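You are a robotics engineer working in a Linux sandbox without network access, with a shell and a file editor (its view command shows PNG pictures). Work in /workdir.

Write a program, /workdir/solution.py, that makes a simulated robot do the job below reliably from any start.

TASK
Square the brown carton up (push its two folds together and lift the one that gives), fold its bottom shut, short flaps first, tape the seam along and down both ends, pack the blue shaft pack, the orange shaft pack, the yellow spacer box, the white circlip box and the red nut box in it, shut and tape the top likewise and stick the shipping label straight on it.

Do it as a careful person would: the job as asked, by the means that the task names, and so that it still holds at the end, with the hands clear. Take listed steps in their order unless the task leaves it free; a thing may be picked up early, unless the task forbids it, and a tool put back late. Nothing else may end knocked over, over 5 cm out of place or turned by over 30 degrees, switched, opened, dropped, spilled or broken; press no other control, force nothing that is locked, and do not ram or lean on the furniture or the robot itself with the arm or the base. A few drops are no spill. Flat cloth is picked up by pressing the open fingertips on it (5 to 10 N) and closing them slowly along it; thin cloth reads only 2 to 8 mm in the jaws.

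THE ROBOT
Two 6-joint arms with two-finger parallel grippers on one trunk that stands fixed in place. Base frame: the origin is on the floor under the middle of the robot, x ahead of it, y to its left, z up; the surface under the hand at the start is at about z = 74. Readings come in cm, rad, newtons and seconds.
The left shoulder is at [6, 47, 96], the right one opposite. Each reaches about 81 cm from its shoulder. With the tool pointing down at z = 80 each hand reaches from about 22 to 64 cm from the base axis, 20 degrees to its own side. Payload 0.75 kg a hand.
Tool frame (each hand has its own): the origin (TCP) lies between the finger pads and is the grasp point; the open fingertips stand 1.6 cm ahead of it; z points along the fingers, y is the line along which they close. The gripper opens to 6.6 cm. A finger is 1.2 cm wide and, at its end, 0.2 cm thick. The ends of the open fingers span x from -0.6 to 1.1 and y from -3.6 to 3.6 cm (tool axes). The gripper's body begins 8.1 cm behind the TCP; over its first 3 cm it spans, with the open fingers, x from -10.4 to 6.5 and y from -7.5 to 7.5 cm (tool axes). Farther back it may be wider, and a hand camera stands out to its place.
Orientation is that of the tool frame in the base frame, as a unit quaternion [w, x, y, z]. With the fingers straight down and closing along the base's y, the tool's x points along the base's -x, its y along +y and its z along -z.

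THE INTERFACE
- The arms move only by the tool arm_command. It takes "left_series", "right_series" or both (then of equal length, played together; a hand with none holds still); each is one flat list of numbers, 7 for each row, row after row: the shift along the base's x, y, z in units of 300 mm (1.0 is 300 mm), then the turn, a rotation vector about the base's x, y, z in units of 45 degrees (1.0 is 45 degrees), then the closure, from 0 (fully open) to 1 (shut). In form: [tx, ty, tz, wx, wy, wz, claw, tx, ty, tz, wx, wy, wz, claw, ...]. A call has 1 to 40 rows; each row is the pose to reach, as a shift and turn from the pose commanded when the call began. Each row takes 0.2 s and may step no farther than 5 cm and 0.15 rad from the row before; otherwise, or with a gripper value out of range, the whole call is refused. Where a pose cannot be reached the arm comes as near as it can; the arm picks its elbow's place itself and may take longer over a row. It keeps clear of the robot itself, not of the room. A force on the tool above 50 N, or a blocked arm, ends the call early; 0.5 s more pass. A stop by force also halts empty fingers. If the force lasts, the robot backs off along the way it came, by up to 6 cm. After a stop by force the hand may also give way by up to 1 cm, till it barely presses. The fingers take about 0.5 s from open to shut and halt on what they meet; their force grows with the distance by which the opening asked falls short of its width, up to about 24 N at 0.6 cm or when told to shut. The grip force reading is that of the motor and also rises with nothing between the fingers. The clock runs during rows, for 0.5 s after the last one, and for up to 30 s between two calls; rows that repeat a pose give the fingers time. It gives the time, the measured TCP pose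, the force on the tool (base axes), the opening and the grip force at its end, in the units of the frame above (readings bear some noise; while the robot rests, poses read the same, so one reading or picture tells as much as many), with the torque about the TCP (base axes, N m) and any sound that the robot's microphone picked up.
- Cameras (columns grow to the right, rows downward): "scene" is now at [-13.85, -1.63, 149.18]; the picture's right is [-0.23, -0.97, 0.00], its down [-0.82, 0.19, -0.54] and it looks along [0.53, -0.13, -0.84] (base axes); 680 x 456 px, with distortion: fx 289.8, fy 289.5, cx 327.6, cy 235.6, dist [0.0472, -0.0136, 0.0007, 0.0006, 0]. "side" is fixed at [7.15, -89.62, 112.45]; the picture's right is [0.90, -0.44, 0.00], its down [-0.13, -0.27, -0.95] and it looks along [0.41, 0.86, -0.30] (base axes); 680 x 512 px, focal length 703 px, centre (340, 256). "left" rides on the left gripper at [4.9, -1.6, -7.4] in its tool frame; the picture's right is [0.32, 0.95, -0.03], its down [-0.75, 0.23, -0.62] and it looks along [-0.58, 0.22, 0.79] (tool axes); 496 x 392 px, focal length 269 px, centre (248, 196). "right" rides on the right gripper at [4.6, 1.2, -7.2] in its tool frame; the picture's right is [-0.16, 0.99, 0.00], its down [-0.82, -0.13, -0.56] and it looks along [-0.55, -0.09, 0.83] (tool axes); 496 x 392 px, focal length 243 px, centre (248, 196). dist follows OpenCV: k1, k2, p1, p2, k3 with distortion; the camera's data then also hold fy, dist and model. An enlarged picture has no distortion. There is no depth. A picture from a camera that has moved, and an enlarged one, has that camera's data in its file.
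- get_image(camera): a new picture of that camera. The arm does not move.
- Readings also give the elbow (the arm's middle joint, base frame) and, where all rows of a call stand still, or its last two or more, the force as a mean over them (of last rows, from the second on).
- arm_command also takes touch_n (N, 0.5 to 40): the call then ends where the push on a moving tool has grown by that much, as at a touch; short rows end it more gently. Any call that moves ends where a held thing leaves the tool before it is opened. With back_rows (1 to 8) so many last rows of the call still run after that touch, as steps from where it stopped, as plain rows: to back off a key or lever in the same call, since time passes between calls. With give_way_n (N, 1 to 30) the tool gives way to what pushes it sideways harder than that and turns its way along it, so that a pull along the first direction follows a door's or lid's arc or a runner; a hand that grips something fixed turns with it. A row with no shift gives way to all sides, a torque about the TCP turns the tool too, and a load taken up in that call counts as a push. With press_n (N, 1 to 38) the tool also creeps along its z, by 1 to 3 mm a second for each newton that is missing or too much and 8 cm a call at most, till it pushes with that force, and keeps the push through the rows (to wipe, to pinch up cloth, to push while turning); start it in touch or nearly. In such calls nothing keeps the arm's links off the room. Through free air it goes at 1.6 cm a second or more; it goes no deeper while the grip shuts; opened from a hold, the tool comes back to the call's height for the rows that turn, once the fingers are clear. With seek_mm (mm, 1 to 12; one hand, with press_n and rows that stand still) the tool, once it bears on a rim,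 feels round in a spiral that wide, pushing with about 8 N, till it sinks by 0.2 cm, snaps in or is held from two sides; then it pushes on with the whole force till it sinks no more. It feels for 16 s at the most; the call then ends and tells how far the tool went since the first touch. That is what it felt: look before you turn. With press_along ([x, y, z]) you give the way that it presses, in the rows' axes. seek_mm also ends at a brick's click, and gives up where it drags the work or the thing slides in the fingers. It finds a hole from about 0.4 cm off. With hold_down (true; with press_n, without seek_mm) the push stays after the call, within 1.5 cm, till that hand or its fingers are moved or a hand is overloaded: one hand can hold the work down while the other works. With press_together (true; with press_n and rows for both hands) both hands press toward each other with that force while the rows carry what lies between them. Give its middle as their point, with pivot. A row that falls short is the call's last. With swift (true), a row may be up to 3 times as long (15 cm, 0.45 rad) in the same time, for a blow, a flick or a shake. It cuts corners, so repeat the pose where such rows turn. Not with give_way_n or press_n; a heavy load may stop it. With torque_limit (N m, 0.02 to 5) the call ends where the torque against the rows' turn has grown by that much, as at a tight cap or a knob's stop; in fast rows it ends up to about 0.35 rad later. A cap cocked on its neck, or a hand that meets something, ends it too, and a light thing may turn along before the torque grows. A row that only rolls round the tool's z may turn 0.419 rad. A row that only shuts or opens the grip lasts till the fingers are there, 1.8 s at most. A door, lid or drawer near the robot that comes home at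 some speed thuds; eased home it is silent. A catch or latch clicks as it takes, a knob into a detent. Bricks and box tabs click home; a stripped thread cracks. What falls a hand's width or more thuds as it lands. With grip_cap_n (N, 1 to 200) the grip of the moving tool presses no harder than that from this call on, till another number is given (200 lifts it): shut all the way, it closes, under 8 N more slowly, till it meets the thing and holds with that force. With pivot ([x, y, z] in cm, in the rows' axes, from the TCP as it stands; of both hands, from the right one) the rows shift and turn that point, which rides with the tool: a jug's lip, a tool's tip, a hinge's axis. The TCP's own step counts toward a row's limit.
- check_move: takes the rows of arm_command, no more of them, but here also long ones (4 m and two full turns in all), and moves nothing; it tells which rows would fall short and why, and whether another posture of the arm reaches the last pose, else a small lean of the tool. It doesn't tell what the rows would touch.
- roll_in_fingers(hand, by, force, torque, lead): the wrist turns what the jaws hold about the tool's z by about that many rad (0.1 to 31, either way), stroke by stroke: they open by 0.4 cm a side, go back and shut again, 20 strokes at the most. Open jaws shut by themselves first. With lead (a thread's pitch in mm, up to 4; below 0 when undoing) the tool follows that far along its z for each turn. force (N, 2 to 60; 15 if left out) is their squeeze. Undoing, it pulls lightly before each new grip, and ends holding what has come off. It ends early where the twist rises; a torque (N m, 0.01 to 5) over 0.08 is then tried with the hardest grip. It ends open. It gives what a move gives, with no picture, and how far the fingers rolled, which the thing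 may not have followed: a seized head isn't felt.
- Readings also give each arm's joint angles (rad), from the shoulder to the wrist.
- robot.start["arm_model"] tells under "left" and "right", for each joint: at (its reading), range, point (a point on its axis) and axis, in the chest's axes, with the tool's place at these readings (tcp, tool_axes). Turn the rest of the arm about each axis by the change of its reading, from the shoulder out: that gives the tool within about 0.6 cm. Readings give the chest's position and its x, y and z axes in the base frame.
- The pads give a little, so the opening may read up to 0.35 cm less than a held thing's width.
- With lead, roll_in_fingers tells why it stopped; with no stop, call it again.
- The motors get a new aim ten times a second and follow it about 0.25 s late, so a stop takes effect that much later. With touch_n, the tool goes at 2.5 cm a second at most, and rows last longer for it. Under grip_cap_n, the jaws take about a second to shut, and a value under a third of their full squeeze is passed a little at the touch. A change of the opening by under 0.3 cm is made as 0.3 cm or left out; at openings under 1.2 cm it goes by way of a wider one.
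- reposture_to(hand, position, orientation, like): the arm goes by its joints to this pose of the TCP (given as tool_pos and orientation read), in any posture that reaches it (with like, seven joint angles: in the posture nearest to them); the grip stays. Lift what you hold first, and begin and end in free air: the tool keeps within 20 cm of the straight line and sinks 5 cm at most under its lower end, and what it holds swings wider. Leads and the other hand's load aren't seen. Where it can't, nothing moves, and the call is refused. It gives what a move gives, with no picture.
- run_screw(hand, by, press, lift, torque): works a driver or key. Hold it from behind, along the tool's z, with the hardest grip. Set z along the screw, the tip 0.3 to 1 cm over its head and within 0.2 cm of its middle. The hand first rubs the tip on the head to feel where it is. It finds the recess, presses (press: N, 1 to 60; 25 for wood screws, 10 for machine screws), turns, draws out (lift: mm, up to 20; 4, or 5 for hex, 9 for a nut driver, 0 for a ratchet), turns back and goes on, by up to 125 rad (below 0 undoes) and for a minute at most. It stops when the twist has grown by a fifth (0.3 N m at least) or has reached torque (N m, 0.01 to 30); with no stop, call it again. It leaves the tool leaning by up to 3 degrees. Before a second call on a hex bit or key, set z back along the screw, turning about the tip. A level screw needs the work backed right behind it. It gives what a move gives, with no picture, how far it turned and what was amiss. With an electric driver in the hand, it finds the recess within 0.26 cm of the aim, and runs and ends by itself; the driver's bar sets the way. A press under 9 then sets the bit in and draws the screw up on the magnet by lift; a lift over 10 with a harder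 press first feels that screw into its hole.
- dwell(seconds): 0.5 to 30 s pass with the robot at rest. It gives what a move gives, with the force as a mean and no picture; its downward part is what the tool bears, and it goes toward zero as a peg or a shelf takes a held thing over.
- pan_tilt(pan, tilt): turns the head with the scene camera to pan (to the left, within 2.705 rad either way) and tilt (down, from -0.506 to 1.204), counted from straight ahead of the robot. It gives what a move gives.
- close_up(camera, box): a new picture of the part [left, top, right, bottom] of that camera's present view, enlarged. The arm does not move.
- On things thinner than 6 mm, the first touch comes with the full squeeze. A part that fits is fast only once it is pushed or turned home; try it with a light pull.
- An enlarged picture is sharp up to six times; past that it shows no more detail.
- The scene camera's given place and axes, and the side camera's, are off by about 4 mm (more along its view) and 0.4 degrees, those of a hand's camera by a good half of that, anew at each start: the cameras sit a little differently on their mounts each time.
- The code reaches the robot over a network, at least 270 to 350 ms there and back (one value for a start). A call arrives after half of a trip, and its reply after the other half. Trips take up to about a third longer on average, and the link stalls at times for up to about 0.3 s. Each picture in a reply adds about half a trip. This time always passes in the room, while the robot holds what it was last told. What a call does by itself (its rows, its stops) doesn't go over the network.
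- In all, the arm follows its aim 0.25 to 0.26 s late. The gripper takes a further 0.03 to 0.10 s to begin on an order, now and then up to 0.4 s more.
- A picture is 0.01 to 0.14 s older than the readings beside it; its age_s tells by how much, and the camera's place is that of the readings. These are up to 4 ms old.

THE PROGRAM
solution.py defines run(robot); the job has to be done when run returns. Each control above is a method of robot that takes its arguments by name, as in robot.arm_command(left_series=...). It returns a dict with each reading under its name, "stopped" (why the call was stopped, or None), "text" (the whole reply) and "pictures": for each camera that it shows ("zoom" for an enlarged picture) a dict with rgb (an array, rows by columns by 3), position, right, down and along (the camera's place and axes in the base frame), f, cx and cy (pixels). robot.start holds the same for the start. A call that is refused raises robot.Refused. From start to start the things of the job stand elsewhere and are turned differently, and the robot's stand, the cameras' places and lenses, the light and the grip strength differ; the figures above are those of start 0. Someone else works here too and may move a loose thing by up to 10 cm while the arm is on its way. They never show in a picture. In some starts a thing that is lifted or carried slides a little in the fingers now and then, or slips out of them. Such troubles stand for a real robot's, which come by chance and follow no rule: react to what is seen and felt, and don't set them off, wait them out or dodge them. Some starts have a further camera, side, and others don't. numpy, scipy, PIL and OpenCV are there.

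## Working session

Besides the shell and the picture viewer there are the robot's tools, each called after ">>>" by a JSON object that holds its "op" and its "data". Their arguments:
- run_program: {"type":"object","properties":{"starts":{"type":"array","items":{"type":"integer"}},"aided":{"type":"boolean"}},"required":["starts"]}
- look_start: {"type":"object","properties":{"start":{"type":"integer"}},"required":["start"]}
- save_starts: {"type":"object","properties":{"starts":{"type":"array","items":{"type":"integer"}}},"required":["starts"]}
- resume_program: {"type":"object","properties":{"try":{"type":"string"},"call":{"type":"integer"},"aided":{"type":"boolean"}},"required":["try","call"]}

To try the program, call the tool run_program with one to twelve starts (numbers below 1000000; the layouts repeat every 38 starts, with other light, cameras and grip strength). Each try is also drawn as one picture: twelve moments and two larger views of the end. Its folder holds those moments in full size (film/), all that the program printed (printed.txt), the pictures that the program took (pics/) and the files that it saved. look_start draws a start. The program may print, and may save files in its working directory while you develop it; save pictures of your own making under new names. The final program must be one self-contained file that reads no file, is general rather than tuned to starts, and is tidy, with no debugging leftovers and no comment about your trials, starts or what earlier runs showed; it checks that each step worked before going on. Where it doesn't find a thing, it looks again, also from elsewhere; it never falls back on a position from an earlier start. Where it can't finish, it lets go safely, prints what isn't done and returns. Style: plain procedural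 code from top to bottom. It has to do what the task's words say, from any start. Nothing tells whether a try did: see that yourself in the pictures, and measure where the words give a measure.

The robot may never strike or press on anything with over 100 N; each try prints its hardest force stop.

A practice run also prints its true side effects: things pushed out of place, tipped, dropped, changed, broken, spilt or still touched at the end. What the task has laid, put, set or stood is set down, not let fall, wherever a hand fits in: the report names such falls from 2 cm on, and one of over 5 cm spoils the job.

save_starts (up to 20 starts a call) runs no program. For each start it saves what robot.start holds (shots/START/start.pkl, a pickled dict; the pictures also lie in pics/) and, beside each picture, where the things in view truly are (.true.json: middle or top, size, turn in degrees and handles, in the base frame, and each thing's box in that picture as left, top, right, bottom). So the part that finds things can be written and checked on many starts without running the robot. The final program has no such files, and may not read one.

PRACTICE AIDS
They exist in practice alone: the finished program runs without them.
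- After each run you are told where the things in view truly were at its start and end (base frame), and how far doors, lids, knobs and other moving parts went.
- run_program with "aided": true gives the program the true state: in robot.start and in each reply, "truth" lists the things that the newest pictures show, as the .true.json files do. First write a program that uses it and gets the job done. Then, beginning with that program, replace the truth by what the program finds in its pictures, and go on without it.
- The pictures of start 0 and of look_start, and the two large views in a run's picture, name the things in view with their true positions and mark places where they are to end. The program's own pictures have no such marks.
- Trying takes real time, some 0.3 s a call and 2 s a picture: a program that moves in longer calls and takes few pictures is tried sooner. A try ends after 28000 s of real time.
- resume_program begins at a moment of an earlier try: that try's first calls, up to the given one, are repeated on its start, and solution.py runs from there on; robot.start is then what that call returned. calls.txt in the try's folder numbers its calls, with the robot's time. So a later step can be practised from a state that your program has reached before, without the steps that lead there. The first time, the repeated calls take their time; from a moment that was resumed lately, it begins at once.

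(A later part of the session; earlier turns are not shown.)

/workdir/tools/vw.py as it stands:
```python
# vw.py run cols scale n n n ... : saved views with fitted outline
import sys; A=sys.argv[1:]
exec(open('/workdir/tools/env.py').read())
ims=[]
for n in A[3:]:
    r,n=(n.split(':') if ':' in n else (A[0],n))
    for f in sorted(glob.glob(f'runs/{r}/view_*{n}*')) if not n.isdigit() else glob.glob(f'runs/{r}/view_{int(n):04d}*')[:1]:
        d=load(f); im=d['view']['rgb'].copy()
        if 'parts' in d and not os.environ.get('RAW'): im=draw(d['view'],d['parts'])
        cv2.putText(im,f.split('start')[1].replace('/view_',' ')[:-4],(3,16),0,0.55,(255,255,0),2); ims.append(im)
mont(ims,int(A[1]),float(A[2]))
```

```bash
cd /workdir && cat prog/b_look.py prog/c_outline.py; cat runs/111_start46/log.txt | tail -60 | cut -c1-220
```

```text
# ------------------------------------------------------------------ cameras

def as_view(picture, camera):
    """A picture with its camera's place and axes (columns: right, down, along) as reported."""
    return {"rgb": np.ascontiguousarray(picture["rgb"], np.uint8), "camera": camera,
            "place": np.array(picture["position"], float),
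            "axes": np.array([picture["right"], picture["down"], picture["along"]], float).T,
            "focal": np.array([picture["f"], picture.get("fy", picture["f"])], float),
            "centre": np.array([picture["cx"], picture["cy"]], float) - 0.5,
            "dist": picture.get("dist", [0] * 5), "joints": {hand: joints_now(hand) for hand in HANDS},
            "openings": {hand: float(reading(hand, "width")) for hand in HANDS}}


def camera_pose(view, correction=None):
    """Where a view's camera is, and its axes, by the calibration."""
    hand = view["camera"]
    if hand in HANDS:
        tip, axes = arm_points(hand, view["joints"][hand])[:2]
        read_tip, read_axes = arm_points(hand, view["joints"][hand], AS_BUILT)[:2]
        return tip + axes @ read_axes.T @ (view["place"] - read_tip), axes @ read_axes.T @ view["axes"]
    correction = world["camera"] if correction is None else correction
    return view["place"] + correction[:3], matrix_of(correction[3:]) @ view["axes"]


def project(view, points, pose=None):
    """Pixels (column, row) of points, and their depths."""
    place, axes = pose or camera_pose(view)
    local = (points - place) @ axes
    depth = np.maximum(local[..., 2], 0.5)
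    x, y = local[..., 0] / depth, local[..., 1] / depth
    k1, k2, p1, p2, k3 = view["dist"]
    r2 = np.minimum(x * x + y * y, 2.5)
    radial = 1 + r2 * (k1 + r2 * (k2 + r2 * k3))
    bent = np.stack([x * radial + 2 * p1 * x * y + p2 * (r2 + 2 * x * x), y * radial + p1 * (r2 + 2 * y * y) + 2 * p2 * x * y], -1)
    return bent * view["focal"] + view["centre"], depth


def look(camera):
    view = as_view(ask("get_image", camera=camera)["pictures"][camera], camera)
    if camera == "scene":
        world["overview"] = dict(view, rgb=None, shape=view["rgb"].shape)
    return view


def look_closely(points, border):
    """An enlarged scene picture that takes in the points and a border round them."""
    overview = world["overview"]
    size = np.array(overview["shape"][1::-1], float)
    pixels, depths = project(overview, np.reshape(points, (-1, 3)))
    span = np.ptp(pixels, axis=0) + 2 * border * overview["focal"] / depths.min()
    span = size * np.clip((span / size).max(), 1 / 6, 1)
    corner = np.clip((pixels.min(0) + pixels.max(0) - span) / 2, 0, size - span)
    box = [int(round(value)) for value in (*corner, *(corner + span))]
    return as_view(ask("close_up", camera="scene", box=box)["pictures"]["zoom"], "scene")
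# ------------------------------------------------------------------ outlines in pictures

# Hue range and the ranges of saturation to try, both of log(red / green) and log(green / blue).
COLOURS = {"brown": (25, 80, [(0.17, 1.2), (0.2, 0.68)]), "blue": (190, 260, [(0.25, 2), (0.38, 2)]),
           "orange": (22, 60, [(0.45, 2), (0.62, 2)]), "yellow": (62, 100, [(0.4, 2), (0.62, 2)]),
           "red": (-25, 27, [(0.3, 2), (0.45, 2)]), "green": (130, 202, [(0.16, 2), (0.24, 2)])}


def colour_logs(view, blur=0.8):
    """Logarithms of the colours, with the camera's colour cast taken out."""
    logs = np.log(cv2.GaussianBlur(view["rgb"].astype(np.float32), (0, 0), blur) + 8)
    if view["camera"] not in world["casts"]:
        pale = logs[(np.ptp(logs, axis=2) < 0.3) & (logs.max(2) < 5.5)]
        pale = pale[pale.mean(1) > np.percentile(pale.mean(1), 95) - 0.8]
        world["casts"][view["camera"]] = np.median(pale - pale.mean(1, keepdims=True), 0)
    return logs - world["casts"][view["camera"]]


def colour_masks(view, colour):
    """Several masks, from generous to strict, of what has this colour."""
    logs = colour_logs(view)
    warm, yellow = logs[..., 0] - logs[..., 1], logs[..., 1] - logs[..., 2]
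    hue, saturation, light = (np.degrees(np.arctan2(yellow, warm)) + 60) % 360 - 60, np.hypot(warm, yellow), logs.mean(2)
    if colour == "white":
        brightest = np.percentile(light, 99.7)
        masks = [(saturation < 0.25) & (light > brightest - less) for less in (0.62, 0.5, 0.4, 0.31, 0.23, 0.16, 0.1)]
    else:
        low, high, ranges = COLOURS[colour]
        masks = [(hue > low) & (hue < high) & (saturation > least) & (saturation < most) for least, most in ranges]
    if colour == "orange" and masks[1].any():   # in bright light it is as pale as the carton, but redder
        masks.append(masks[0] & (logs[..., 0] > np.percentile(logs[masks[1], 0], 70) - 0.12))
    return [cv2.medianBlur(mask.astype(np.uint8), 3) for mask in masks]


def pixels_per_cm(view, point):
    return view["focal"][0] / project(view, np.asarray(point))[1]


def point_at(view, pixel, height):
    """Where the line of sight through a pixel of an undistorted picture comes to this height."""
    place, axes = camera_pose(view)
    ray = axes @ np.append((pixel - view["centre"]) / view["focal"], 1)
    return place + ray * (height - place[2]) / min(ray[2], -1e-3)


def silhouette(view, parts):
    """Mask of a shape that is given as a list of convex parts, each by its corners."""
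    mask = np.zeros(view["rgb"].shape[:2], np.uint8)
    for part in parts:
        cv2.fillConvexPoly(mask, cv2.convexHull(np.int32(16 * project(view, part)[0].clip(-9999, 9999))), 1, shift=4)
    return mask


def hidden_part(view, screens=()):
    """Mask of the picture's rim and of what the robot and the given convex parts may cover."""
    platform = [np.array([[x, y, 83.5] for x in (8, 18) for y in (-62, 62)])] * (view["camera"] == "scene")
    hidden = cv2.dilate(silhouette(view, [*screens, *platform]), np.ones((9, 9), np.uint8))
    cv2.rectangle(hidden, (0, 0), hidden.shape[::-1], 1, 6)
    for hand in HANDS:
        middles, radii = arm_balls(hand, view["joints"][hand][None], view["openings"][hand], loaded=False)
        upper_arm = np.linspace(shoulder(hand), arm_points(hand, view["joints"][hand])[3], 6)
        pixels, depths = project(view, np.vstack([middles[0], upper_arm]))
        for pixel, depth, radius in zip(pixels, depths, 1.15 * np.r_[radii, [5] * 6] + 0.4):
            if depth > 1.3 * radius:
                cv2.circle(hidden, np.int32(pixel).tolist(), int(radius * view["focal"][0] / depth), 1, -1)
    return hidden > 0


def outline_gaps(view, pose, parts, pixels):
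    """How many pixels outside a shape's outline each of the pixels lies."""
    gaps = []
    for part in parts:
        corners = project(view, part, pose)[0]
        corners = corners[cv2.convexHull(corners.astype(np.float32), returnPoints=False)[:, 0]]
        normals = unit((np.roll(corners, -1, 0) - corners) @ [[0, -1], [1, 0]] + 1e-12)
        gaps.append((pixels @ normals.T - (corners * normals).sum(1)).max(1))
    return np.min(gaps, 0)


def edge_pixels(mask, hidden):
    """The visible pixels on a mask's outer edges, and their outward directions."""
    contours = cv2.findContours(mask, cv2.RETR_EXTERNAL, cv2.CHAIN_APPROX_NONE)[0]
    contours = [contour for contour in contours if len(contour) > 20]
    filled = cv2.GaussianBlur(cv2.drawContours(np.zeros(mask.shape, np.float32), contours, -1, 1, -1), (0, 0), 1.5)
    pixels = np.vstack([np.zeros((0, 2), int)] + [contour[:, 0] for contour in contours])
    columns, rows = pixels[~hidden[pixels[:, 1], pixels[:, 0]]].T
    outward = unit(1e-9 - np.stack(np.gradient(filled)[::-1], -1)[rows, columns])
    return np.column_stack([columns, rows]) + outward / 2, outward


def fit_outline(view, edges, hidden, shape, guesses, spread, tolerance=0.17):
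    """Fits shape(numbers) to edges, from the best of the guesses on, which hold to about spread.

    Gives the numbers, the share of the shape's visible outline that the edges confirm, and that share of its whole outline.
    """
    pose, middle = camera_pose(view), np.vstack(shape(guesses[0])).mean(0)
    scale = pixels_per_cm(view, middle)
    pixels, outward = (part[::max(1, int(0.2 * scale))] for part in edges)

    def matching(numbers, reach):
        gaps, beyond = outline_gaps(view, pose, shape(numbers), np.vstack([pixels, pixels + outward])).reshape(2, -1)
        return pixels[(np.abs(gaps) < reach * scale + 1) & (beyond - gaps > 0.8)]

    def misfit(steps, near, reach):
        gaps = outline_gaps(view, pose, shape(guess + steps * spread), near) / (0.3 * reach * scale)
        return np.r_[np.sign(gaps) * np.sqrt(np.log1p(gaps ** 2)), steps]

    guess = np.array(max(guesses, key=lambda numbers: len(matching(numbers, 1.5))), float)
    steps = np.zeros(len(guess))
    for reach in (3.0, 1.0, 0.4):
        steps = least_squares(misfit, steps, args=(matching(guess + steps * spread, reach), reach), max_nfev=12, ftol=1e-3).x
    numbers = guess + steps * spread
    own = silhouette(view, shape(numbers))
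    whole, visible = (edge_pixels(own, part)[0] for part in (np.zeros_like(hidden), hidden))
    confirmed = (cKDTree(edges[0]).query(visible)[0] < tolerance * scale + 1).sum()
    return numbers, confirmed / (len(visible) + 1), confirmed / (len(whole) + 1)


def best_fit(view, colour, hidden, shape, guesses, spread, tolerance=0.17):
    """The best fit of a shape to any of a colour's masks."""
    return max((fit_outline(view, edge_pixels(mask, hidden), hidden, shape, guesses, np.array(spread), tolerance)
                for mask in colour_masks(view, colour)), key=lambda fit: fit[1] * fit[2])
534 not spotted white circlip box scene
535 not spotted white circlip box scene
536 spotted white circlip box scene 0.93 0.93 [ 72.95 -28.44  75.78] -13.00 err [ 26.04 -44.08  -0.37] -16.00
536 search 7 1
537 not spotted white circlip box scene
537 not confirmed white circlip box scene [ 0.19 -0.03  0.    4.52] 0.35 0.35
539 not spotted white circlip box right
546 not spotted white circlip box scene
547 not spotted white circlip box scene
548 spotted white circlip box scene 0.97 0.97 [ 73.01 -28.47  75.75] -12.50 err [ 26.1  -44.11  -0.4 ] -15.50
549 spotted red nut box scene 1.00 1.00 [32.19 26.22 75.89] -90.00 err [-0.02  0.18 -0.26] 0.00
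549 search 7 1
549 draw white circlip box right -2.00 pppp (0 36 18)
551 not confirmed white circlip box right [ 2.   -0.14 -0.01  4.2 ] 0.67 0.67
552 spotted white circlip box scene 0.93 0.59 [ 73.04 -28.46  75.75] -11.90 err [ 26.13 -44.1   -0.4 ] -14.90
554 not confirmed white circlip box right [ 5.1  -0.07 -0.01 -0.06] 0.87 0.83
554 NEAR white circlip box
556 not confirmed white circlip box right [ 1.88 -0.13 -0.01  6.72] 0.68 0.68
557 spotted white circlip box scene 0.93 0.59 [ 73.04 -28.46  75.75] -11.50 err [ 26.13 -44.1   -0.4 ] -14.50
560 end grip r p [ 71.75 -28.12  75.67] dp [ 0.23 -0.15  0.05] dR [ 0.1 -0.1 -0.3] F [-4.5 -1.3  2.2] w 0.0
560 TROUBLE the white circlip box is not in the jaws (pack:2505 draw_nearer:2319)
560 CKPT trouble t 1300.00 cpu 276.10
573 carton fit [ 36.31  -3.99 -91.59  88.18 -15.   -15.22  -6.92 -15.4 ] 1.00 1.00
573  carton (44.20 -4.60 79.70) -92.00 90  {}
574 not spotted white circlip box scene
574 not confirmed white circlip box scene [ 0.11 -0.03  0.    3.25] 0.35 0.35
576 not spotted white circlip box right
583 not spotted white circlip box scene
584 not spotted white circlip box scene
585 spotted white circlip box scene 0.97 0.97 [ 73.02 -28.48  75.75] -12.10 err [ 26.11 -44.12  -0.4 ] -15.10
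585 search 7 1
586 not spotted white circlip box scene
586 not confirmed white circlip box scene [ 0.13 -0.11  0.    3.73] 0.35 0.35
588 spotted white circlip box right 0.80 0.72 [ 77.53 -37.07  75.97] -4.10 err [ 30.62 -52.71  -0.18] -7.10
589 spotted red nut box scene 1.00 1.00 [32.2  26.22 75.89] -90.00 err [-0.01  0.18 -0.26] 0.00
589 search 7 1
589 draw white circlip box right -2.25 pppp (0 48 34)
591 not confirmed white circlip box right [-0.06  0.01 -0.    1.86] 0.67 0.62
592 not confirmed white circlip box scene [ 1.78 -1.36  0.01 -3.23] 0.62 0.57
592 TROUBLE the white circlip box was moved (pack:2505 draw_nearer:2313 come_around:1725 check_unmoved:1715)
592 CKPT trouble t 1383.80 cpu 447.05
604 carton fit [ 36.28  -3.98 -91.62  88.15 -15.   -15.37  -7.42 -15.47] 1.00 1.00
604  carton (44.20 -4.60 79.70) -92.00 90  {}
605 not spotted white circlip box scene
605 not confirmed white circlip box scene [ -3.76  -0.34  -0.   -13.06] 0.79 0.79
607 spotted white circlip box right 0.79 0.57 [ 74.15 -27.49  75.76] -97.80 err [ 27.25 -43.13  -0.39] -10.80
607 search 36 1
608 not spotted white circlip box scene
608 not confirmed white circlip box scene [-6.78 -0.54 -0.   -8.8 ] 0.53 0.53
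610 not spotted white circlip box right
617 not spotted white circlip box scene
618 spotted white circlip box scene 0.82 0.82 [ 72.98 -26.65  76.09] -98.00 err [ 26.07 -42.3   -0.06] -11.00
619 spotted red nut box scene 1.00 1.00 [32.2  26.23 75.89] -89.90 err [-0.01  0.18 -0.26] 0.10
619 search 23 1
619 draw white circlip box right 2.40 ppRppppRpppRp (180 12 -34)
621 not confirmed white circlip box right [ 3.58  0.61 -0.    1.33] 0.53 0.40
622 not confirmed white circlip box scene [-4.14 -1.07 -0.   -0.79] 0.66 0.66
622 TROUBLE the white circlip box was moved (pack:2505 draw_nearer:2313 come_around:1725 check_unmoved:1715)
622 CKPT trouble t 1433.50 cpu 455.92
633 CKPT end t 1454.70 cpu 456.10
```

```bash
cd /workdir && awk '$1>=487 && $1<=535' runs/111_start46/log.txt | cut -c1-200; ls runs/111_start46/ | grep -E 'view_(49|50|51)' 
```

```text
487 CKPT packing the white circlip box t 1120.10 cpu 63.18
488 carton fit [ 36.31  -3.98 -91.61  88.2  -15.   -15.31  -6.96 -15.29] 1.00 1.00
488  carton (44.20 -4.60 79.70) -92.00 90  {}
489 spotted white circlip box scene 1.00 1.00 [45.48 22.16 75.85] -87.40 err [ 0.17  0.22 -0.3 ] 0.60
489 plan white circlip box (left (0 16 0) (0.30 0 -1.70) 16)
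491 spotted white circlip box left 1.00 1.00 [45.31 21.6  75.85] -87.40 err [ 0.   -0.34 -0.3 ] 0.60
493 not confirmed white circlip box left [7.6  1.6  0.02 2.03] 0.93 0.90
493 NEAR white circlip box
495 not confirmed white circlip box left [7.03 1.42 0.03 2.01] 1.00 0.90
496 not confirmed white circlip box scene [ 6.16  1.59 -0.    0.16] 1.00 0.48
496 TROUBLE the white circlip box was moved (pack:2513 take:1779 grasp:1772 come_around:1725 check_unmoved:1715)
496 CKPT trouble t 1132.30 cpu 65.55
508 carton fit [ 36.31  -3.98 -91.6   88.17 -15.   -15.27  -6.91 -15.37] 1.00 1.00
508  carton (44.20 -4.60 79.70) -92.00 90  {}
509 spotted white circlip box scene 0.85 0.60 [54.49 35.16 75.86] -26.00 err [ 7.59 19.52 -0.29] -29.00
509 plan white circlip box (left (0 16 0) (0.30 0 -1.70) 16)
511 not confirmed white circlip box left [ 6.53 -0.92  0.   11.3 ] 0.48 0.48
512 not confirmed white circlip box scene [-6.92 -0.15 -0.   16.33] 0.29 0.29
512 TROUBLE the white circlip box was moved (pack:2513 take:1779 grasp:1772 come_around:1725 check_unmoved:1715)
512 CKPT trouble t 1159.70 cpu 67.65
524 carton fit [ 36.31  -3.98 -91.59  88.18 -15.   -15.29  -6.91 -15.34] 1.00 1.00
524  carton (44.20 -4.60 79.70) -92.00 90  {}
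525 not spotted white circlip box scene
525 not confirmed white circlip box scene [ 8.45 -1.62 -0.   19.77] 0.34 0.34
527 not spotted white circlip box left
534 not spotted white circlip box scene
535 not spotted white circlip box scene
```

```bash
cd /workdir && python3 tools/vw.py 111_start46 3 0.6 495 496 509 527 548 588 && cat tools/env.py
```

```text
# exec this: program namespace for offline work
import os,sys,glob
os.makedirs('/tmp/dry',exist_ok=True); os.chdir('/tmp/dry')
for _p in sorted(glob.glob('/workdir/prog/[a-z]_*.py'))+['/workdir/prog/dev.py']: exec(compile(open(_p).read(),_p,'exec'))
os.chdir('/workdir'); STATE=''
def note(*a): print(*map(_f,a))
def dev_view(*a,**k): pass
def load(f,state=True):
    d=pickle.load(open(f,'rb'))
    if 'view' in d: d['view']['rgb']=cv2.imdecode(d['view']['rgb'],1)
    if state:
        for k in ('arms','world','solids','things','DEV','link'): globals()[k].clear(); globals()[k].update(d.get(k,{}))
        world.setdefault('weights',dict(LIKELY_WEIGHTS))
        if len(solids.get(LABEL,()))>=2: note_place(LABEL,things[LABEL])
    return d
def mont(ims,cols,scale=1,out='/workdir/v/a.png'):
    ims=[cv2.resize(i,None,fx=scale,fy=scale,interpolation=cv2.INTER_AREA if scale<1 else cv2.INTER_LINEAR) for i in ims]; h=max(i.shape[0] for i in ims); w=max(i.shape[1] for i in ims)
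    M=np.zeros((h*((len(ims)-1)//cols+1),w*cols,3),np.uint8)
    for k,i in enumerate(ims): M[k//cols*h:k//cols*h+i.shape[0],k%cols*w:k%cols*w+i.shape[1]]=i if i.ndim==3 else i[...,None]
    cv2.imwrite(out,M[...,::-1])
def draw(view,parts,col=(0,255,0),im=None):
    im=view['rgb'].copy() if im is None else im
    cv2.drawContours(im,cv2.findContours(silhouette(view,parts),cv2.RETR_LIST,cv2.CHAIN_APPROX_NONE)[0],-1,col,1); return im
```

View /workdir/v/a.png

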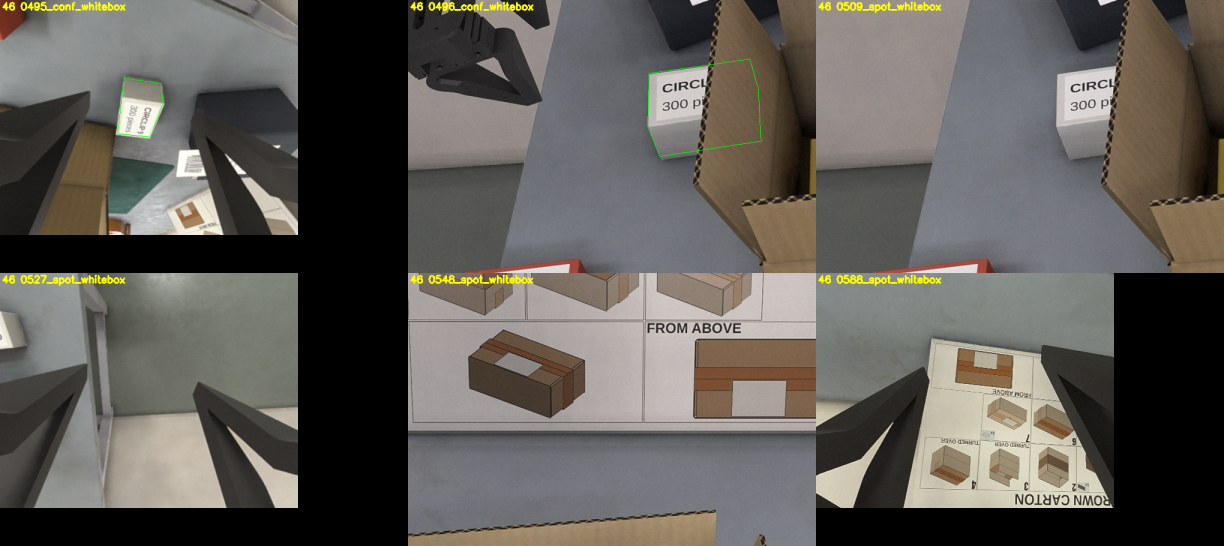

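```bash
cd /workdir && sed -n '/^def note_table/,$p' prog/e_calibrate.py; cat tools/ed.py; cat prog/dev.py | head -95
```

```text
def note_table(mat_middle, axes):
    """The table's top goes on for 30 cm to the left of the mat, and for 3 cm in front of it."""
    world["mat"] = (mat_middle, axes, np.array([24.0, 15.0, 99.0]))
    world["table top"] = (mat_middle + 17 * axes[:, 1], axes, np.array([54.0, 35.0, 99.0]))
    front = mat_middle - 18 * axes[:, 1]
    edge = front[0] - (front[1] + 4) * axes[0, 0] / axes[1, 0]
    ahead = max(np.clip(edge - 23, -2, 0), edge - 30)
    world["packing place"] = np.array([35 + ahead, min(0.6 * ahead, max(mat_middle[1] + 19, -4)), -90])
    packs = np.vstack([outline_of(things[name]) for name in PACKS])
    steady = min(edge + 11.5, 42.0)   # nearer than this, the left hand's push would tip the carton over the mat's edge
    places = [np.array([x, np.interp(x, [39, 43], [-17, -15]), -52.5]) for x in np.maximum(np.linspace(37.5, 35, 6), steady)]
    world["taping place"] = max(places, key=lambda place: min(gap_to(packs, [(*standing_frame(*place), CARTON_HALF + 20 * Z)]).min(), 1.8))


def survey():
    """Finds all things roughly, calibrates clear of them, and then finds them exactly."""
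    solids["back of the table"] = [([102, 0, 90], np.eye(3), [25, 100, 25])]
    names = (CARTON, LABEL, GUN, *PACKS, *sorted(BOXES, key=lambda name: "white" in name))
    views = look_around()
    for name in names:
        if not searched_out(name, views):
            find(name)
    calibrate()
    feel_table()
    for name in names:
        find(name)
    find_table()
def sub(p, *pairs):
    import glob
    p=glob.glob('/workdir/prog/'+p+'_*.py')[0] if len(p)==1 else p; s=open(p).read()
    for a,b in zip(pairs[::2],pairs[1::2]):
        assert s.count(a)==1,(p,a,s.count(a)); s=s.replace(a,b)
    open(p,'w').write(s)
def redef(p, name, text):
    import glob,re
    p=glob.glob('/workdir/prog/'+p+'_*.py')[0]; s=open(p).read()
    m=re.search(r'^def '+name+r'\(.*?(?=\n\n\n|\n?\Z)',s,re.S|re.M); assert m,name
    s=s[:m.start()]+text.strip('\n')+s[m.end():] if text else s[:m.start()].rstrip('\n')+s[m.end():]
    open(p,'w').write(s)


# ---- dev only
import pickle, base64, json, builtins, time, traceback, zlib
np.set_printoptions(precision=2, suppress=True, linewidth=220)
DEV = {'n': 0, 'truth': {}, 'clock': 0}
_log = open('log.txt', 'w'); _jl = open('joints.txt', 'w')
def _f(a):
    if isinstance(a, (float, np.floating)): return f'{a:.2f}'
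    if isinstance(a, dict): return '{' + ' '.join(f'{k}:{_f(v)}' for k, v in a.items()) + '}'
    if isinstance(a, (list, tuple)): return '(' + ' '.join(_f(v) for v in a) + ')'
    return str(a)
def note(*a): builtins.print(DEV['n'], *map(_f, a), file=_log, flush=True)
def dev_reply(control, r):
    DEV['n'] += 1; DEV['clock'] = r.get('clock', DEV['clock'])
    link['sounds'] = link.get('sounds', '') + ' '.join(re.findall(r'heard.*', r['text']))
    for t in r.get('truth') or []: DEV['truth'][t['name']] = dict(t, n=DEV['n'])
    if control not in ('get_image', 'close_up', 'pan_tilt'):
        extra = [l[:170] for l in r['text'].split('\n') if l and not l.startswith(('clock', 'left_', 'right_', 'chest', 'head', 'left joints', 'right joints', 'stops so far'))]
        if extra: note('!', extra)
def dev_moved(hand, row, stop, options):
    builtins.print(json.dumps([DEV['n'], hand, list(row), list(joints_now(hand)), list(reading(hand, 'wrist_force')), bool(stop), bool(arms[hand]['exact']), bool(arms[hand]['holds'])]), file=_jl, flush=True)
    if np.abs(joints_now(hand) - row[6:12]).max() > 0.3 and not stop: note('OFF POSTURE', hand, joints_now(hand), row[6:12])
def dev_unreachable(hand, cut):
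    o = postures_for(hand, cut[0], cut[1]); m = joint_margin(o); k = m.max(1).argmin()
    note('UNREACHABLE', hand, 'now', arms[hand]['joints'], 'worst', k, len(o), cut[0][k], o[k, 0], o[k, 1], 'first', o[0, 0], 'last', o[-1, 0])
def dev_state(): return dict(arms=arms, world=world, solids=solids, things=things, DEV=DEV, link={k: v for k, v in link.items() if k != 'robot'})
def ckpt(name=''):
    pickle.dump(dev_state(), open(f"state_{DEV['n']}.pkl", 'wb')); note('CKPT', name, 't', DEV['clock'], 'cpu', time.process_time())
def dev_resume(robot):
    s = pickle.loads(zlib.decompress(base64.b64decode(STATE)))
    for k, v in s.items(): globals()[k].update(v)
    link['robot'] = robot
    for h in HANDS:
        if 'weight' not in arms[h]: let_go_of_load(h)
        if 'aim' not in arms[h]: arms[h]['aim'] = arms[h]['joints'] - joint_lag(h, arms[h]['joints'], arms[h]['way'])
    world.setdefault('packed', {}); world.setdefault('weights', dict(LIKELY_WEIGHTS)); world.setdefault('corner angle', 2.0)
    if 'mat' not in world: note_table(np.array([42.1, -8.5, world['table']]), turn(Z, -94.6))
    globals()['wake_up'] = lambda robot: None
    if not things:
        old = dict(solids); solids.clear()
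        for n, b in old.items():
            if n != 'feeder': note_place(n, b)
def dev_view(tag, view, **more):
    v = dict(view); v['rgb'] = cv2.imencode('.png', view['rgb'])[1]
    pickle.dump(dict(tag=tag, view={k: x for k, x in v.items() if k == 'rgb' or np.size(x) < 50}, **dev_state(), **more), open(f"view_{DEV['n']:04d}_{tag}.pkl", 'wb'))
def show(tag='', hands=HANDS):
    for h in hands:
        p, R = pose_now(h); pc, Rc, _ = pose_sent(h)
        note(tag, h[0], 'p', p, 'dp', p - pc, 'dR', np.degrees(vector_of(R @ Rc.T)).round(1), 'F', reading(h, 'wrist_force'), 'w', reading(h, 'width'))
def angles(tag=''):
    T = DEV['truth']; c = T.get('brown carton')
    if c: note(tag, 'carton', c['centre'], c['yaw'], c['tilt'], '' if c['n'] == DEV['n'] else '(old)', {k[13:].replace(' flap', '').replace('bottom', 'B').replace('top', 'T').replace(' ', ''): str(t['now']) for k, t in sorted(T.items()) if 'now' in t and t['n'] == DEV['n'] and min(abs(t['now']), abs(t['now'] - 90)) > 1.5})
def dev_main(robot, job):
    try:
        if STATE: dev_resume(robot)
        for t in robot.start.get('truth') or []: DEV['truth'][t['name']] = dict(t, n=DEV['n'])
        job(robot)
    except Exception as e:
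        note('CRASH', type(e).__name__, str(e)[:250], [f'{f.name}:{f.lineno}' for f in traceback.extract_tb(e.__traceback__)][1:])
        if 'Rb' in str(type(robot)): raise
    ckpt('end')
def dev_spotted(name, view, fit):
    t = DEV['truth'].get(name.replace('white ship', 'ship')); m, ax, half = things[name]; e = ''
    if t and t['n'] == DEV['n']:
        c = np.array(t['centre']) + (8 * heading(t['yaw']) + 0.3 * Z if name == CARTON else 0); d = m - c
        e = ('err', d - DEV.get('gauge', 0), round((yaw_of(ax[:, 0]) - t['yaw'] + 45) % 90 - 45, 1))
        if name == CARTON and world['table felt'] and 'gauge' not in DEV: DEV['gauge'] = d
    if world['table felt']: note('spotted', name, view['camera'], fit[0], fit[1], m, round(yaw_of(ax[:, 0]), 1), *e)
def dev_gun(tag):
    look_closely(corners_of(*things[CARTON]), 25); g = DEV['truth'].get(GUN); snd = (link['sounds'].count('rip'), 'snap' * link['sounds'].count('snap'))
    M, B, _ = things[CARTON]; p, R = pose_now('right'); pc, Rc, _ = pose_sent('right'); w = arms['right']['working point']; c = DEV['truth'][CARTON]
    c = np.array(c['centre']) + DEV['gauge'] + 8.2 * heading(c['yaw'] + 90); r = ''
    if g and g['n'] == DEV['n']:
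        C = np.array(g['centre']); d = unit(np.array(g['handles'][0]) - C); m, ax = carried_frame('right')
        z = unit(ax[:, 2] - d * (ax[:, 2] @ d)); a = -turn(z, -10.4) @ d; r = (C + 14.5 * a - 5.15 * np.cross(z, a) + DEV['gauge'] - M) @ B
    note(tag, 'true', r, 'model', (p + R @ w - M) @ B, 'sent', (pc + Rc @ w - M) @ B, 'w', reading('right', 'width'), 'carton', (c - M) @ B, *snd)
def dev_off(name, block):
    t = DEV['truth'].get(name.replace('white ship', 'ship'))
    return ('off', (block[0] - t['centre'] - DEV['gauge']) @ block[1]) if t and t['n'] == DEV['n'] else ''
def dev_inside(hand):
    dev_view('inside', look(hand)); M, B, _ = things[CARTON]
    note('inside', [(n.split()[0], (t['centre'] + DEV['gauge'] - M) @ B, t['yaw'], t.get('tilt')) for n in PACKS + BOXES + ('shipping label',) for t in [DEV['truth'].get(n)] if t and t['n'] == DEV['n'] and length(t['centre'] - M) < 16])
def dev_steps(steps): return steps[len(steps) - DEV.get('left', len(steps)):]
def dev_trouble(e):
    note('TROUBLE', str(e)[:250], [f'{f.name}:{f.lineno}' for f in traceback.extract_tb(e.__traceback__)][1:]); ckpt('trouble')
    DEV['troubles'] = DEV.get('troubles', 0) + 1
    if 'Rb' in str(type(link['robot'])) or DEV['troubles'] > DEV.get('allow', 7): raise e
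    dev_view('trouble', look_closely(np.array([45, 0, 78]), 32))
def dev_label(tag):
    p = pose_now('left')[0] if tag != 'stuck' else things[CARTON][0]
    dev_view('label', look_closely(p, 14)); t = DEV['truth'].get('shipping label'); M, B, _ = things[CARTON]
    if t and t['n'] == DEV['n']: note('label', tag, (t['centre'] + DEV['gauge'] - M) @ B, t['yaw'], t['tilt'], t['foot_top_z'] - M[2], 'carton', yaw_of(B[:, 0]))
```

```bash
cd /workdir && awk '$1>=583 && $1<=620' runs/111_start52/log.txt | cut -c1-220; echo; awk '$1>=447 && $1<=583' runs/111_start52/log.txt | grep -v -E 'carton|spotted' | cut -c1-200
```

```text
583 CKPT packing the yellow spacer box t 1252.50 cpu 76.96
584 carton fit [ 35.14  -0.09 -91.63  89.27 -15.   -15.27  -7.52 -14.58] 1.00 1.00
584  carton (43.60 -0.60 78.40) -92.00 90  {}
585 spotted yellow spacer box scene 1.00 1.00 [41.73 28.48 75.01] -27.90 err [-0.02  0.03 -0.15] 0.10
585 plan yellow spacer box (left (0 32 0) (8.80 0 -1.70) 32)
588 spotted yellow spacer box left 1.00 0.99 [41.97 28.42 75.01] -27.70 err [ 0.23 -0.03 -0.15] 0.30
590 spotted yellow spacer box left 0.89 0.84 [41.94 28.15 75.01] -27.70 err [ 0.19 -0.3  -0.15] 0.30
592 grip yellow spacer box l p [42.67 27.91 74.26] dp [ 0.15 -0.19  0.06] dR [-0.1 -0.3 -0.2] F [-4.3  2.   6.8] w 5.14
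593 trial l p [42.16 28.25 75.69] dp [-0.35  0.15 -0.52] dR [ 0.6  0.8 -0.3] F [  7.9  -4.4 -13.3] w 5.14
593 strength 58.40 2.30
594 lifted l p [42.18 28.17 78.73] dp [-0.33  0.07 -0.47] dR [0.3 0.8 0.1] F [  5.   -3.6 -12. ] w 5.14
596 in hand yellow spacer box [  0.6   -0.22  -1.48  -0.11 -50.78   0.36] 1.00 0.77 (off [ 0.14 -0.29  0.07])
597 carton fit [ 35.13  -0.09 -91.61  89.22 -15.   -15.2   -7.5  -14.54] 0.96 0.82
597  carton (43.60 -0.60 78.40) -92.00 90  {backT:-8.9 frontT:-9.6 rightT:-15.6}
599 down l p [35.34 -9.99 82.05] dp [ 0.24 -0.5   1.19] dR [-1.4 -0.5  0.3] F [ 1.8 -4.6  7.9] w 5.18
600 inside ((blue [-0.12  2.61 -3.13] -92.00 0) (orange [ 0.13 -2.68 -3.13] 88.00 0) (yellow [9.35 0.48 2.47] -91.00 47))
604 inside ((blue [-0.12  2.61 -3.13] -92.00 0) (orange [ 0.13 -2.68 -3.13] 88.00 0) (yellow [9.35 0.48 2.47] -91.00 47))
605 CKPT packing the white circlip box t 1301.30 cpu 78.18
606 carton fit [ 35.14  -0.09 -91.62  89.28 -15.   -15.21  -7.51 -14.56] 1.00 1.00
606  carton (43.60 -0.60 78.40) -92.00 90  {}
607 spotted white circlip box scene 1.00 1.00 [32.82 37.88 75.01] -59.00 err [-0.12 -0.07 -0.14] 1.00
607 plan white circlip box (left (0 -8 0) (-8.20 0 -1.70) -8)
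609 spotted white circlip box left 1.00 1.00 [32.78 37.61 75.01] -59.60 err [-0.17 -0.34 -0.14] 0.40
611 spotted white circlip box left 1.00 1.00 [32.85 37.63 75.01] -59.40 err [-0.1  -0.32 -0.14] 0.60
613 grip white circlip box l p [32.64 37.95 74.09] dp [-0.07  0.06 -0.12] dR [ 0.1  0.1 -0. ] F [ 3.2 -2.2  4.1] w 5.14
614 trial l p [32.4  38.05 75.99] dp [-0.32  0.15 -0.23] dR [ 0.2  0.6 -0.1] F [ 2.8 -1.3 -8.7] w 5.14
614 strength 71.22 1.50
615 lifted l p [32.7  37.87 79.12] dp [-0.02 -0.02 -0.09] dR [-0.1  0.4 -0. ] F [-0.6  0.3 -8.3] w 5.14
617 in hand white circlip box [-0.06  0.01  0.04 -0.29 -0.23  0.04] 1.00 0.52 (off [ 0.06 -0.04 -0.15])
618 carton fit [ 35.15  -0.08 -91.66  89.27 -15.   -15.31  -7.47 -14.44] 0.97 0.82
618  carton (43.60 -0.60 78.40) -92.00 90  {backT:-8.9 frontT:-9.6 leftT:-15.0 rightT:-15.6}
620 down l p [35.32  8.29 78.13] dp [-0.05 -0.03 -0.02] dR [ 0.1  0.1 -0.4] F [ 1.5 -3.   2.2] w 5.14

447 CKPT packing the orange shaft pack t 1002.50 cpu 71.05
449 search 9 1
452 search 9 1
452 draw orange shaft pack right -10.82 LLLLLL (180 24 -25)
458 end grip r p [ 64.   -10.92  74.51] dp [0.1  0.12 0.08] dR [ 0.1 -0.1 -0.1] F [2.9 0.  5.4] w 3.63
460 drawn r p [ 47.37 -20.35  75.63] dp [-0.07  0.15 -0.02] dR [-0.2 -0.6  1. ] F [10.8  5.6 -8.2] w 2.92
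463 expected [ 56.26 -27.1   74.48] -35.69
464 plan orange shaft pack (right (0 16 13) (0 -2.50 -4.50) 16)
471 grip orange shaft pack r p [ 57.42 -26.33  74.18] dp [ 0.27 -0.07  0.09] dR [-0.2 -0.4  0.4] F [-8.6 -3.1  5.9] w 3.03
472 trial r p [ 57.31 -26.34  75.86] dp [ 0.16 -0.08 -0.23] dR [ 0.   0.1 -0.5] F [  9.7   4.2 -14.8] w 2.92
472 strength 1.77 5.50
473 lifted r p [ 56.98 -26.49  78.59] dp [-0.17 -0.23 -0.5 ] dR [-0.3  0.8 -0.4] F [ -0.1   0.  -13.3] w 2.92
474 ! (stopped in row 5 (right hand): the arm was blocked; the commanded pose is now the measured one)
475 TROUBLE stopped in row 5 (right hand): the arm was blocked; the commanded pose is now the measured one (pack:2518 travel:586 travel_to_posture:578 follow:373 go_on_after:402)
475 CKPT trouble t 1054.40 cpu 72.64
493 plan orange shaft pack (right (0 16 13) (0 -2.50 -4.50) 16)
499 grip orange shaft pack r p [ 57.52 -26.3   74.18] dp [ 0.3  -0.12  0.09] dR [-0.1 -0.3 -0.2] F [-9.3 -4.2  7.2] w 3.0
500 trial r p [ 57.5  -26.37  75.98] dp [ 0.29 -0.19 -0.11] dR [ 0.1 -0.1 -0.5] F [ 12.6   5.6 -14.5] w 2.92
500 strength 1.52 5.50
501 lifted r p [ 56.29 -26.78  75.88] dp [-0.93 -0.6  -3.21] dR [-1.4  3.3 -0.5] F [ 12.3   5.4 -23.3] w 2.92
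502 ! (stopped in row 3 (right hand): the arm was blocked; the commanded pose is now the measured one)
503 TROUBLE stopped in row 3 (right hand): the arm was blocked; the commanded pose is now the measured one (pack:2518 travel:586 travel_to_posture:578 follow:373 go_on_after:402)
503 CKPT trouble t 1101.40 cpu 73.52
506 ! (stopped in row 5 (right hand): the arm was blocked; the commanded pose is now the measured one)
523 plan orange shaft pack (right (0 16 13) (0 -2.50 -4.50) 16)
529 grip orange shaft pack r p [ 57.31 -26.11  74.11] dp [ 0.12 -0.15  0.03] dR [-0.1 -0.3 -0.1] F [-11.7  -4.9   5. ] w 3.0
530 trial r p [ 56.8  -26.28  74.33] dp [-0.39 -0.31 -1.76] dR [-0.5  1.4 -0.2] F [ 16.7   7.6 -18.8] w 2.92
530 strength 1.80 5.50
531 TROUBLE the orange shaft pack is too heavy at this reach (pack:2513 take:1785)
531 CKPT trouble t 1148.60 cpu 74.38
545 search 6 1
548 search 6 1
548 draw orange shaft pack right -10.82 pLp (180 36 -9)
554 end grip r p [ 48.05 -19.3   74.13] dp [-0.06 -0.07 -0.05] dR [ 0.2  0.  -0.2] F [-3.9 -3.2  6.2] w 3.0
556 drawn r p [ 41.27 -18.97  75.14] dp [-0.02 -0.13 -0.29] dR [-0.1  0.1 -0.1] F [13.1  3.9 -9.5] w 2.92
559 expected [ 51.21 -24.28  74.48] -28.15
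560 plan orange shaft pack (right (0 16 0) (0 -2.50 -4.50) 16)
565 not confirmed orange shaft pack right [0. 0. 0. 0.] 0.00 0.00
565 NEAR orange shaft pack
570 grip orange shaft pack r p [ 51.68 -24.59  73.95] dp [0.25 0.05 0.15] dR [ 0.1 -0.4  0.1] F [-7.2 -4.1  3.4] w 2.92
571 trial r p [ 51.54 -24.56  75.83] dp [0.11 0.07 0.03] dR [ 0.2  0.  -0.1] F [  6.8   3.6 -14.8] w 2.92
571 strength 0.59 6.56
572 lifted r p [ 51.42 -24.68  78.71] dp [-0.01 -0.05 -0.09] dR [ 0.1  0.  -0.2] F [  0.   -0.7 -13.9] w 2.92
574 in hand orange shaft pack [ 0.11  0.19  0.4  -0.86 -0.5   0.05] 1.00 0.85 (off [-0.05  0.26  0.01])
577 down r p [32.5   0.21 75.1 ] dp [-0.14 -0.16  0.02] dR [-0.2  0.1 -0. ] F [-1.8 -5.6  2.8] w 2.92
578 inside ((blue [-0.12  2.53 -3.13] -92.00 0) (orange [ 0.13 -2.56 -2.83] 88.00 12))
582 inside ((blue [-0.12  2.63 -3.13] -92.00 0) (orange [ 0.13 -2.66 -3.13] 88.00 0))
583 CKPT packing the yellow spacer box t 1252.50 cpu 76.96
```

```bash
cd /workdir && ls runs | tail -5; ls runs/105_start4 2>/dev/null | grep -v -E '^(view|state)_'; grep -n -E 'white|lifted|trial' runs/105_start4/log.txt | cut -c1-200 | head -40; grep -h -E '^[0-9]+ (grip|trial|lifted) ' runs/*/log.txt | grep -A2 -E 'grip (white|yellow|red nut)' | grep -E 'lifted' | awk '{print $NF}' | sort -n | awk '{a[NR]=$1} END{print NR; for(i=1;i<=12;i++) printf "%s ", a[i]; print ""}'
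```

```text
111_start57
111_start64
111_start66
111_start70
dry26.pkl
calls.txt
film
film.png
joints.txt
log.txt
pics
printed.txt
solution.py
7:129 spotted white shipping label scene 1.00 1.00 [61.7  13.12 82.46] -18.20 err [ 0.18 -0.   -0.07] -0.20
13:135 spotted white circlip box scene 1.00 1.00 [48.1   2.62 76.72] -170.80 err [ 0.28 -0.01 -0.21] 0.20
18:139 spotted white circlip box scene 1.00 1.00 [48.12  2.59 76.71] -171.00 err [ 0.31 -0.03 -0.22] -0.00
24:147 trial l p [33.43 11.69 77.97] dp [0.1  0.12 0.03] dR [0.2 0.1 0.2] F [-1.2  0.7 -8.3] w 4.72
26:148 lifted l p [33.48 11.59 81.09] dp [0.15 0.02 0.14] dR [ 0.1 -0.   0.2] F [-1.6  0.8 -7. ] w 4.72
31:163 trial l p [41.69 10.04 78.16] dp [ 0.01 -0.29  0.28] dR [-0.2 -0.1 -0.2] F [ 3.4 -3.2 -6.4] w 4.43
33:164 lifted l p [41.57 10.14 81.16] dp [-0.12 -0.18  0.29] dR [-0.4 -0.2 -0.1] F [ 1.3 -2.1 -6.8] w 4.39
34:172 aside white circlip box left (0 0 13) [48.12  2.59 76.71] [38.   17.   76.71] 90.00
35:175 spotted white circlip box left 1.00 1.00 [47.97  2.68 76.71] -171.10 err [ 0.15  0.06 -0.22] -0.10
36:177 spotted white circlip box left 1.00 1.00 [47.97  2.63 76.71] -171.10 err [ 0.15  0.01 -0.22] -0.10
38:179 grip white circlip box l p [48.22  2.02 76.14] dp [ 0.21 -0.4   0.14] dR [-0.7 -0.6  0. ] F [0.  1.5 1.2] w 4.42
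39:180 trial l p [48.    2.14 78.73] dp [-0.01 -0.29  0.74] dR [-0.5 -0.6 -0.1] F [ 4.2 -3.9 -3.6] w 4.21
41:181 lifted l p [48.    2.24 81.52] dp [-0.01 -0.19  0.53] dR [-0.1 -0.6 -0.1] F [-2.1  0.6 -5.5] w 3.99
133:317 trial r p [ 48.94 -68.13  78.37] dp [-0.2   0.01 -0.09] dR [-0.1 -0.   0.3] F [  8.8  -4.9 -12.1] w 2.18
135:318 lifted r p [ 48.95 -68.4   86.26] dp [-0.18 -0.26 -0.2 ] dR [-0.1  0.5 -0.1] F [  0.3   0.2 -10.4] w 2.18
217:433 spotted white circlip box scene 0.87 0.63 [37.46 16.68 76.86] -88.80 err [-0.45 -0.25 -0.07] 1.20
231:453 trial r p [ 59.45 -38.5   78.5 ] dp [0.49 0.27 0.83] dR [ 0.1 -0.9 -0.2] F [11.8  1.2 -7.9] w 2.96
233:454 lifted r p [ 59.24 -38.54  81.01] dp [0.28 0.23 0.34] dR [-0.1 -0.3  0.1] F [-1.6  0.3 -9.6] w 2.96
246:469 spotted white circlip box scene 0.86 0.63 [37.46 16.67 76.87] -89.20 err [-0.45 -0.25 -0.07] 0.80
260:490 trial r p [ 58.19 -29.66  78.5 ] dp [0.42 0.23 0.69] dR [ 0.7 -0.9 -0.3] F [ 2.9  2.3 -8.1] w 2.96
262:491 lifted r p [ 58.   -29.92  81.42] dp [ 0.22 -0.03  0.61] dR [ 0.4 -0.7 -0.5] F [-0.1  0.7 -8.9] w 2.96
277:512 trial l p [37.6  24.95 77.85] dp [-0.17  0.01 -0.06] dR [ 0.2  0.3 -0.4] F [-2.   0.4 -6.8] w 4.46
279:513 lifted l p [37.72 24.87 81.02] dp [-0.05 -0.07  0.11] dR [-0.  -0.1 -0.4] F [-1.2 -0.1 -7.2] w 4.46
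286:525 CKPT packing the white circlip box t 1197.90 cpu 62.70
289:527 spotted white circlip box scene 0.86 0.62 [37.43 16.64 76.88] -88.50 err [-0.49 -0.29 -0.05] 1.50
290:527 plan white circlip box (left (0 32 0) (8.80 0 -1.70) 40)
291:529 not confirmed white circlip box left [ 3.06  1.05 -0.   -1.39] 0.75 0.47
292:530 spotted white circlip box scene 0.87 0.64 [37.35 16.63 76.88] -90.50 err [-0.56 -0.29 -0.05] -0.50
293:532 not confirmed white circlip box left [3.67 1.26 0.   1.08] 0.86 0.46
294:532 NEAR white circlip box
295:534 not confirmed white circlip box left [ 2.87  1.08 -0.01 -0.45] 0.73 0.47
296:535 spotted white circlip box scene 0.86 0.64 [37.35 16.63 76.88] -90.50 err [-0.57 -0.29 -0.05] -0.50
297:538 grip white circlip box l p [37.55 15.8  76.1 ] dp [ 0.21 -0.09  0.02] dR [ 0.  -0.3  0.1] F [-5.6  3.9  1.7] w 3.9
298:538 TROUBLE the white circlip box is not in the jaws (pack:2393 take:1715 grasp:1710 close_on:1698)
302:553 spotted white circlip box scene 0.82 0.62 [37.03 16.74 76.83] -90.70 err [-0.49 -0.18 -0.1 ] -0.70
303:553 plan white circlip box (left (0 32 0) (8.80 0 -1.70) 40)
304:555 not confirmed white circlip box left [ 3.13  0.87 -0.   -0.58] 0.76 0.48
305:556 spotted white circlip box scene 0.82 0.63 [36.94 16.74 76.83] -92.10 err [-0.58 -0.18 -0.1 ] -2.10
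306:558 not confirmed white circlip box left [3.95 1.08 0.   1.08] 0.84 0.46
307:558 NEAR white circlip box
344
3.89 3.98 3.99 4.39 4.41 4.46 4.46 4.48 4.5 4.5 4.54 4.54 
```

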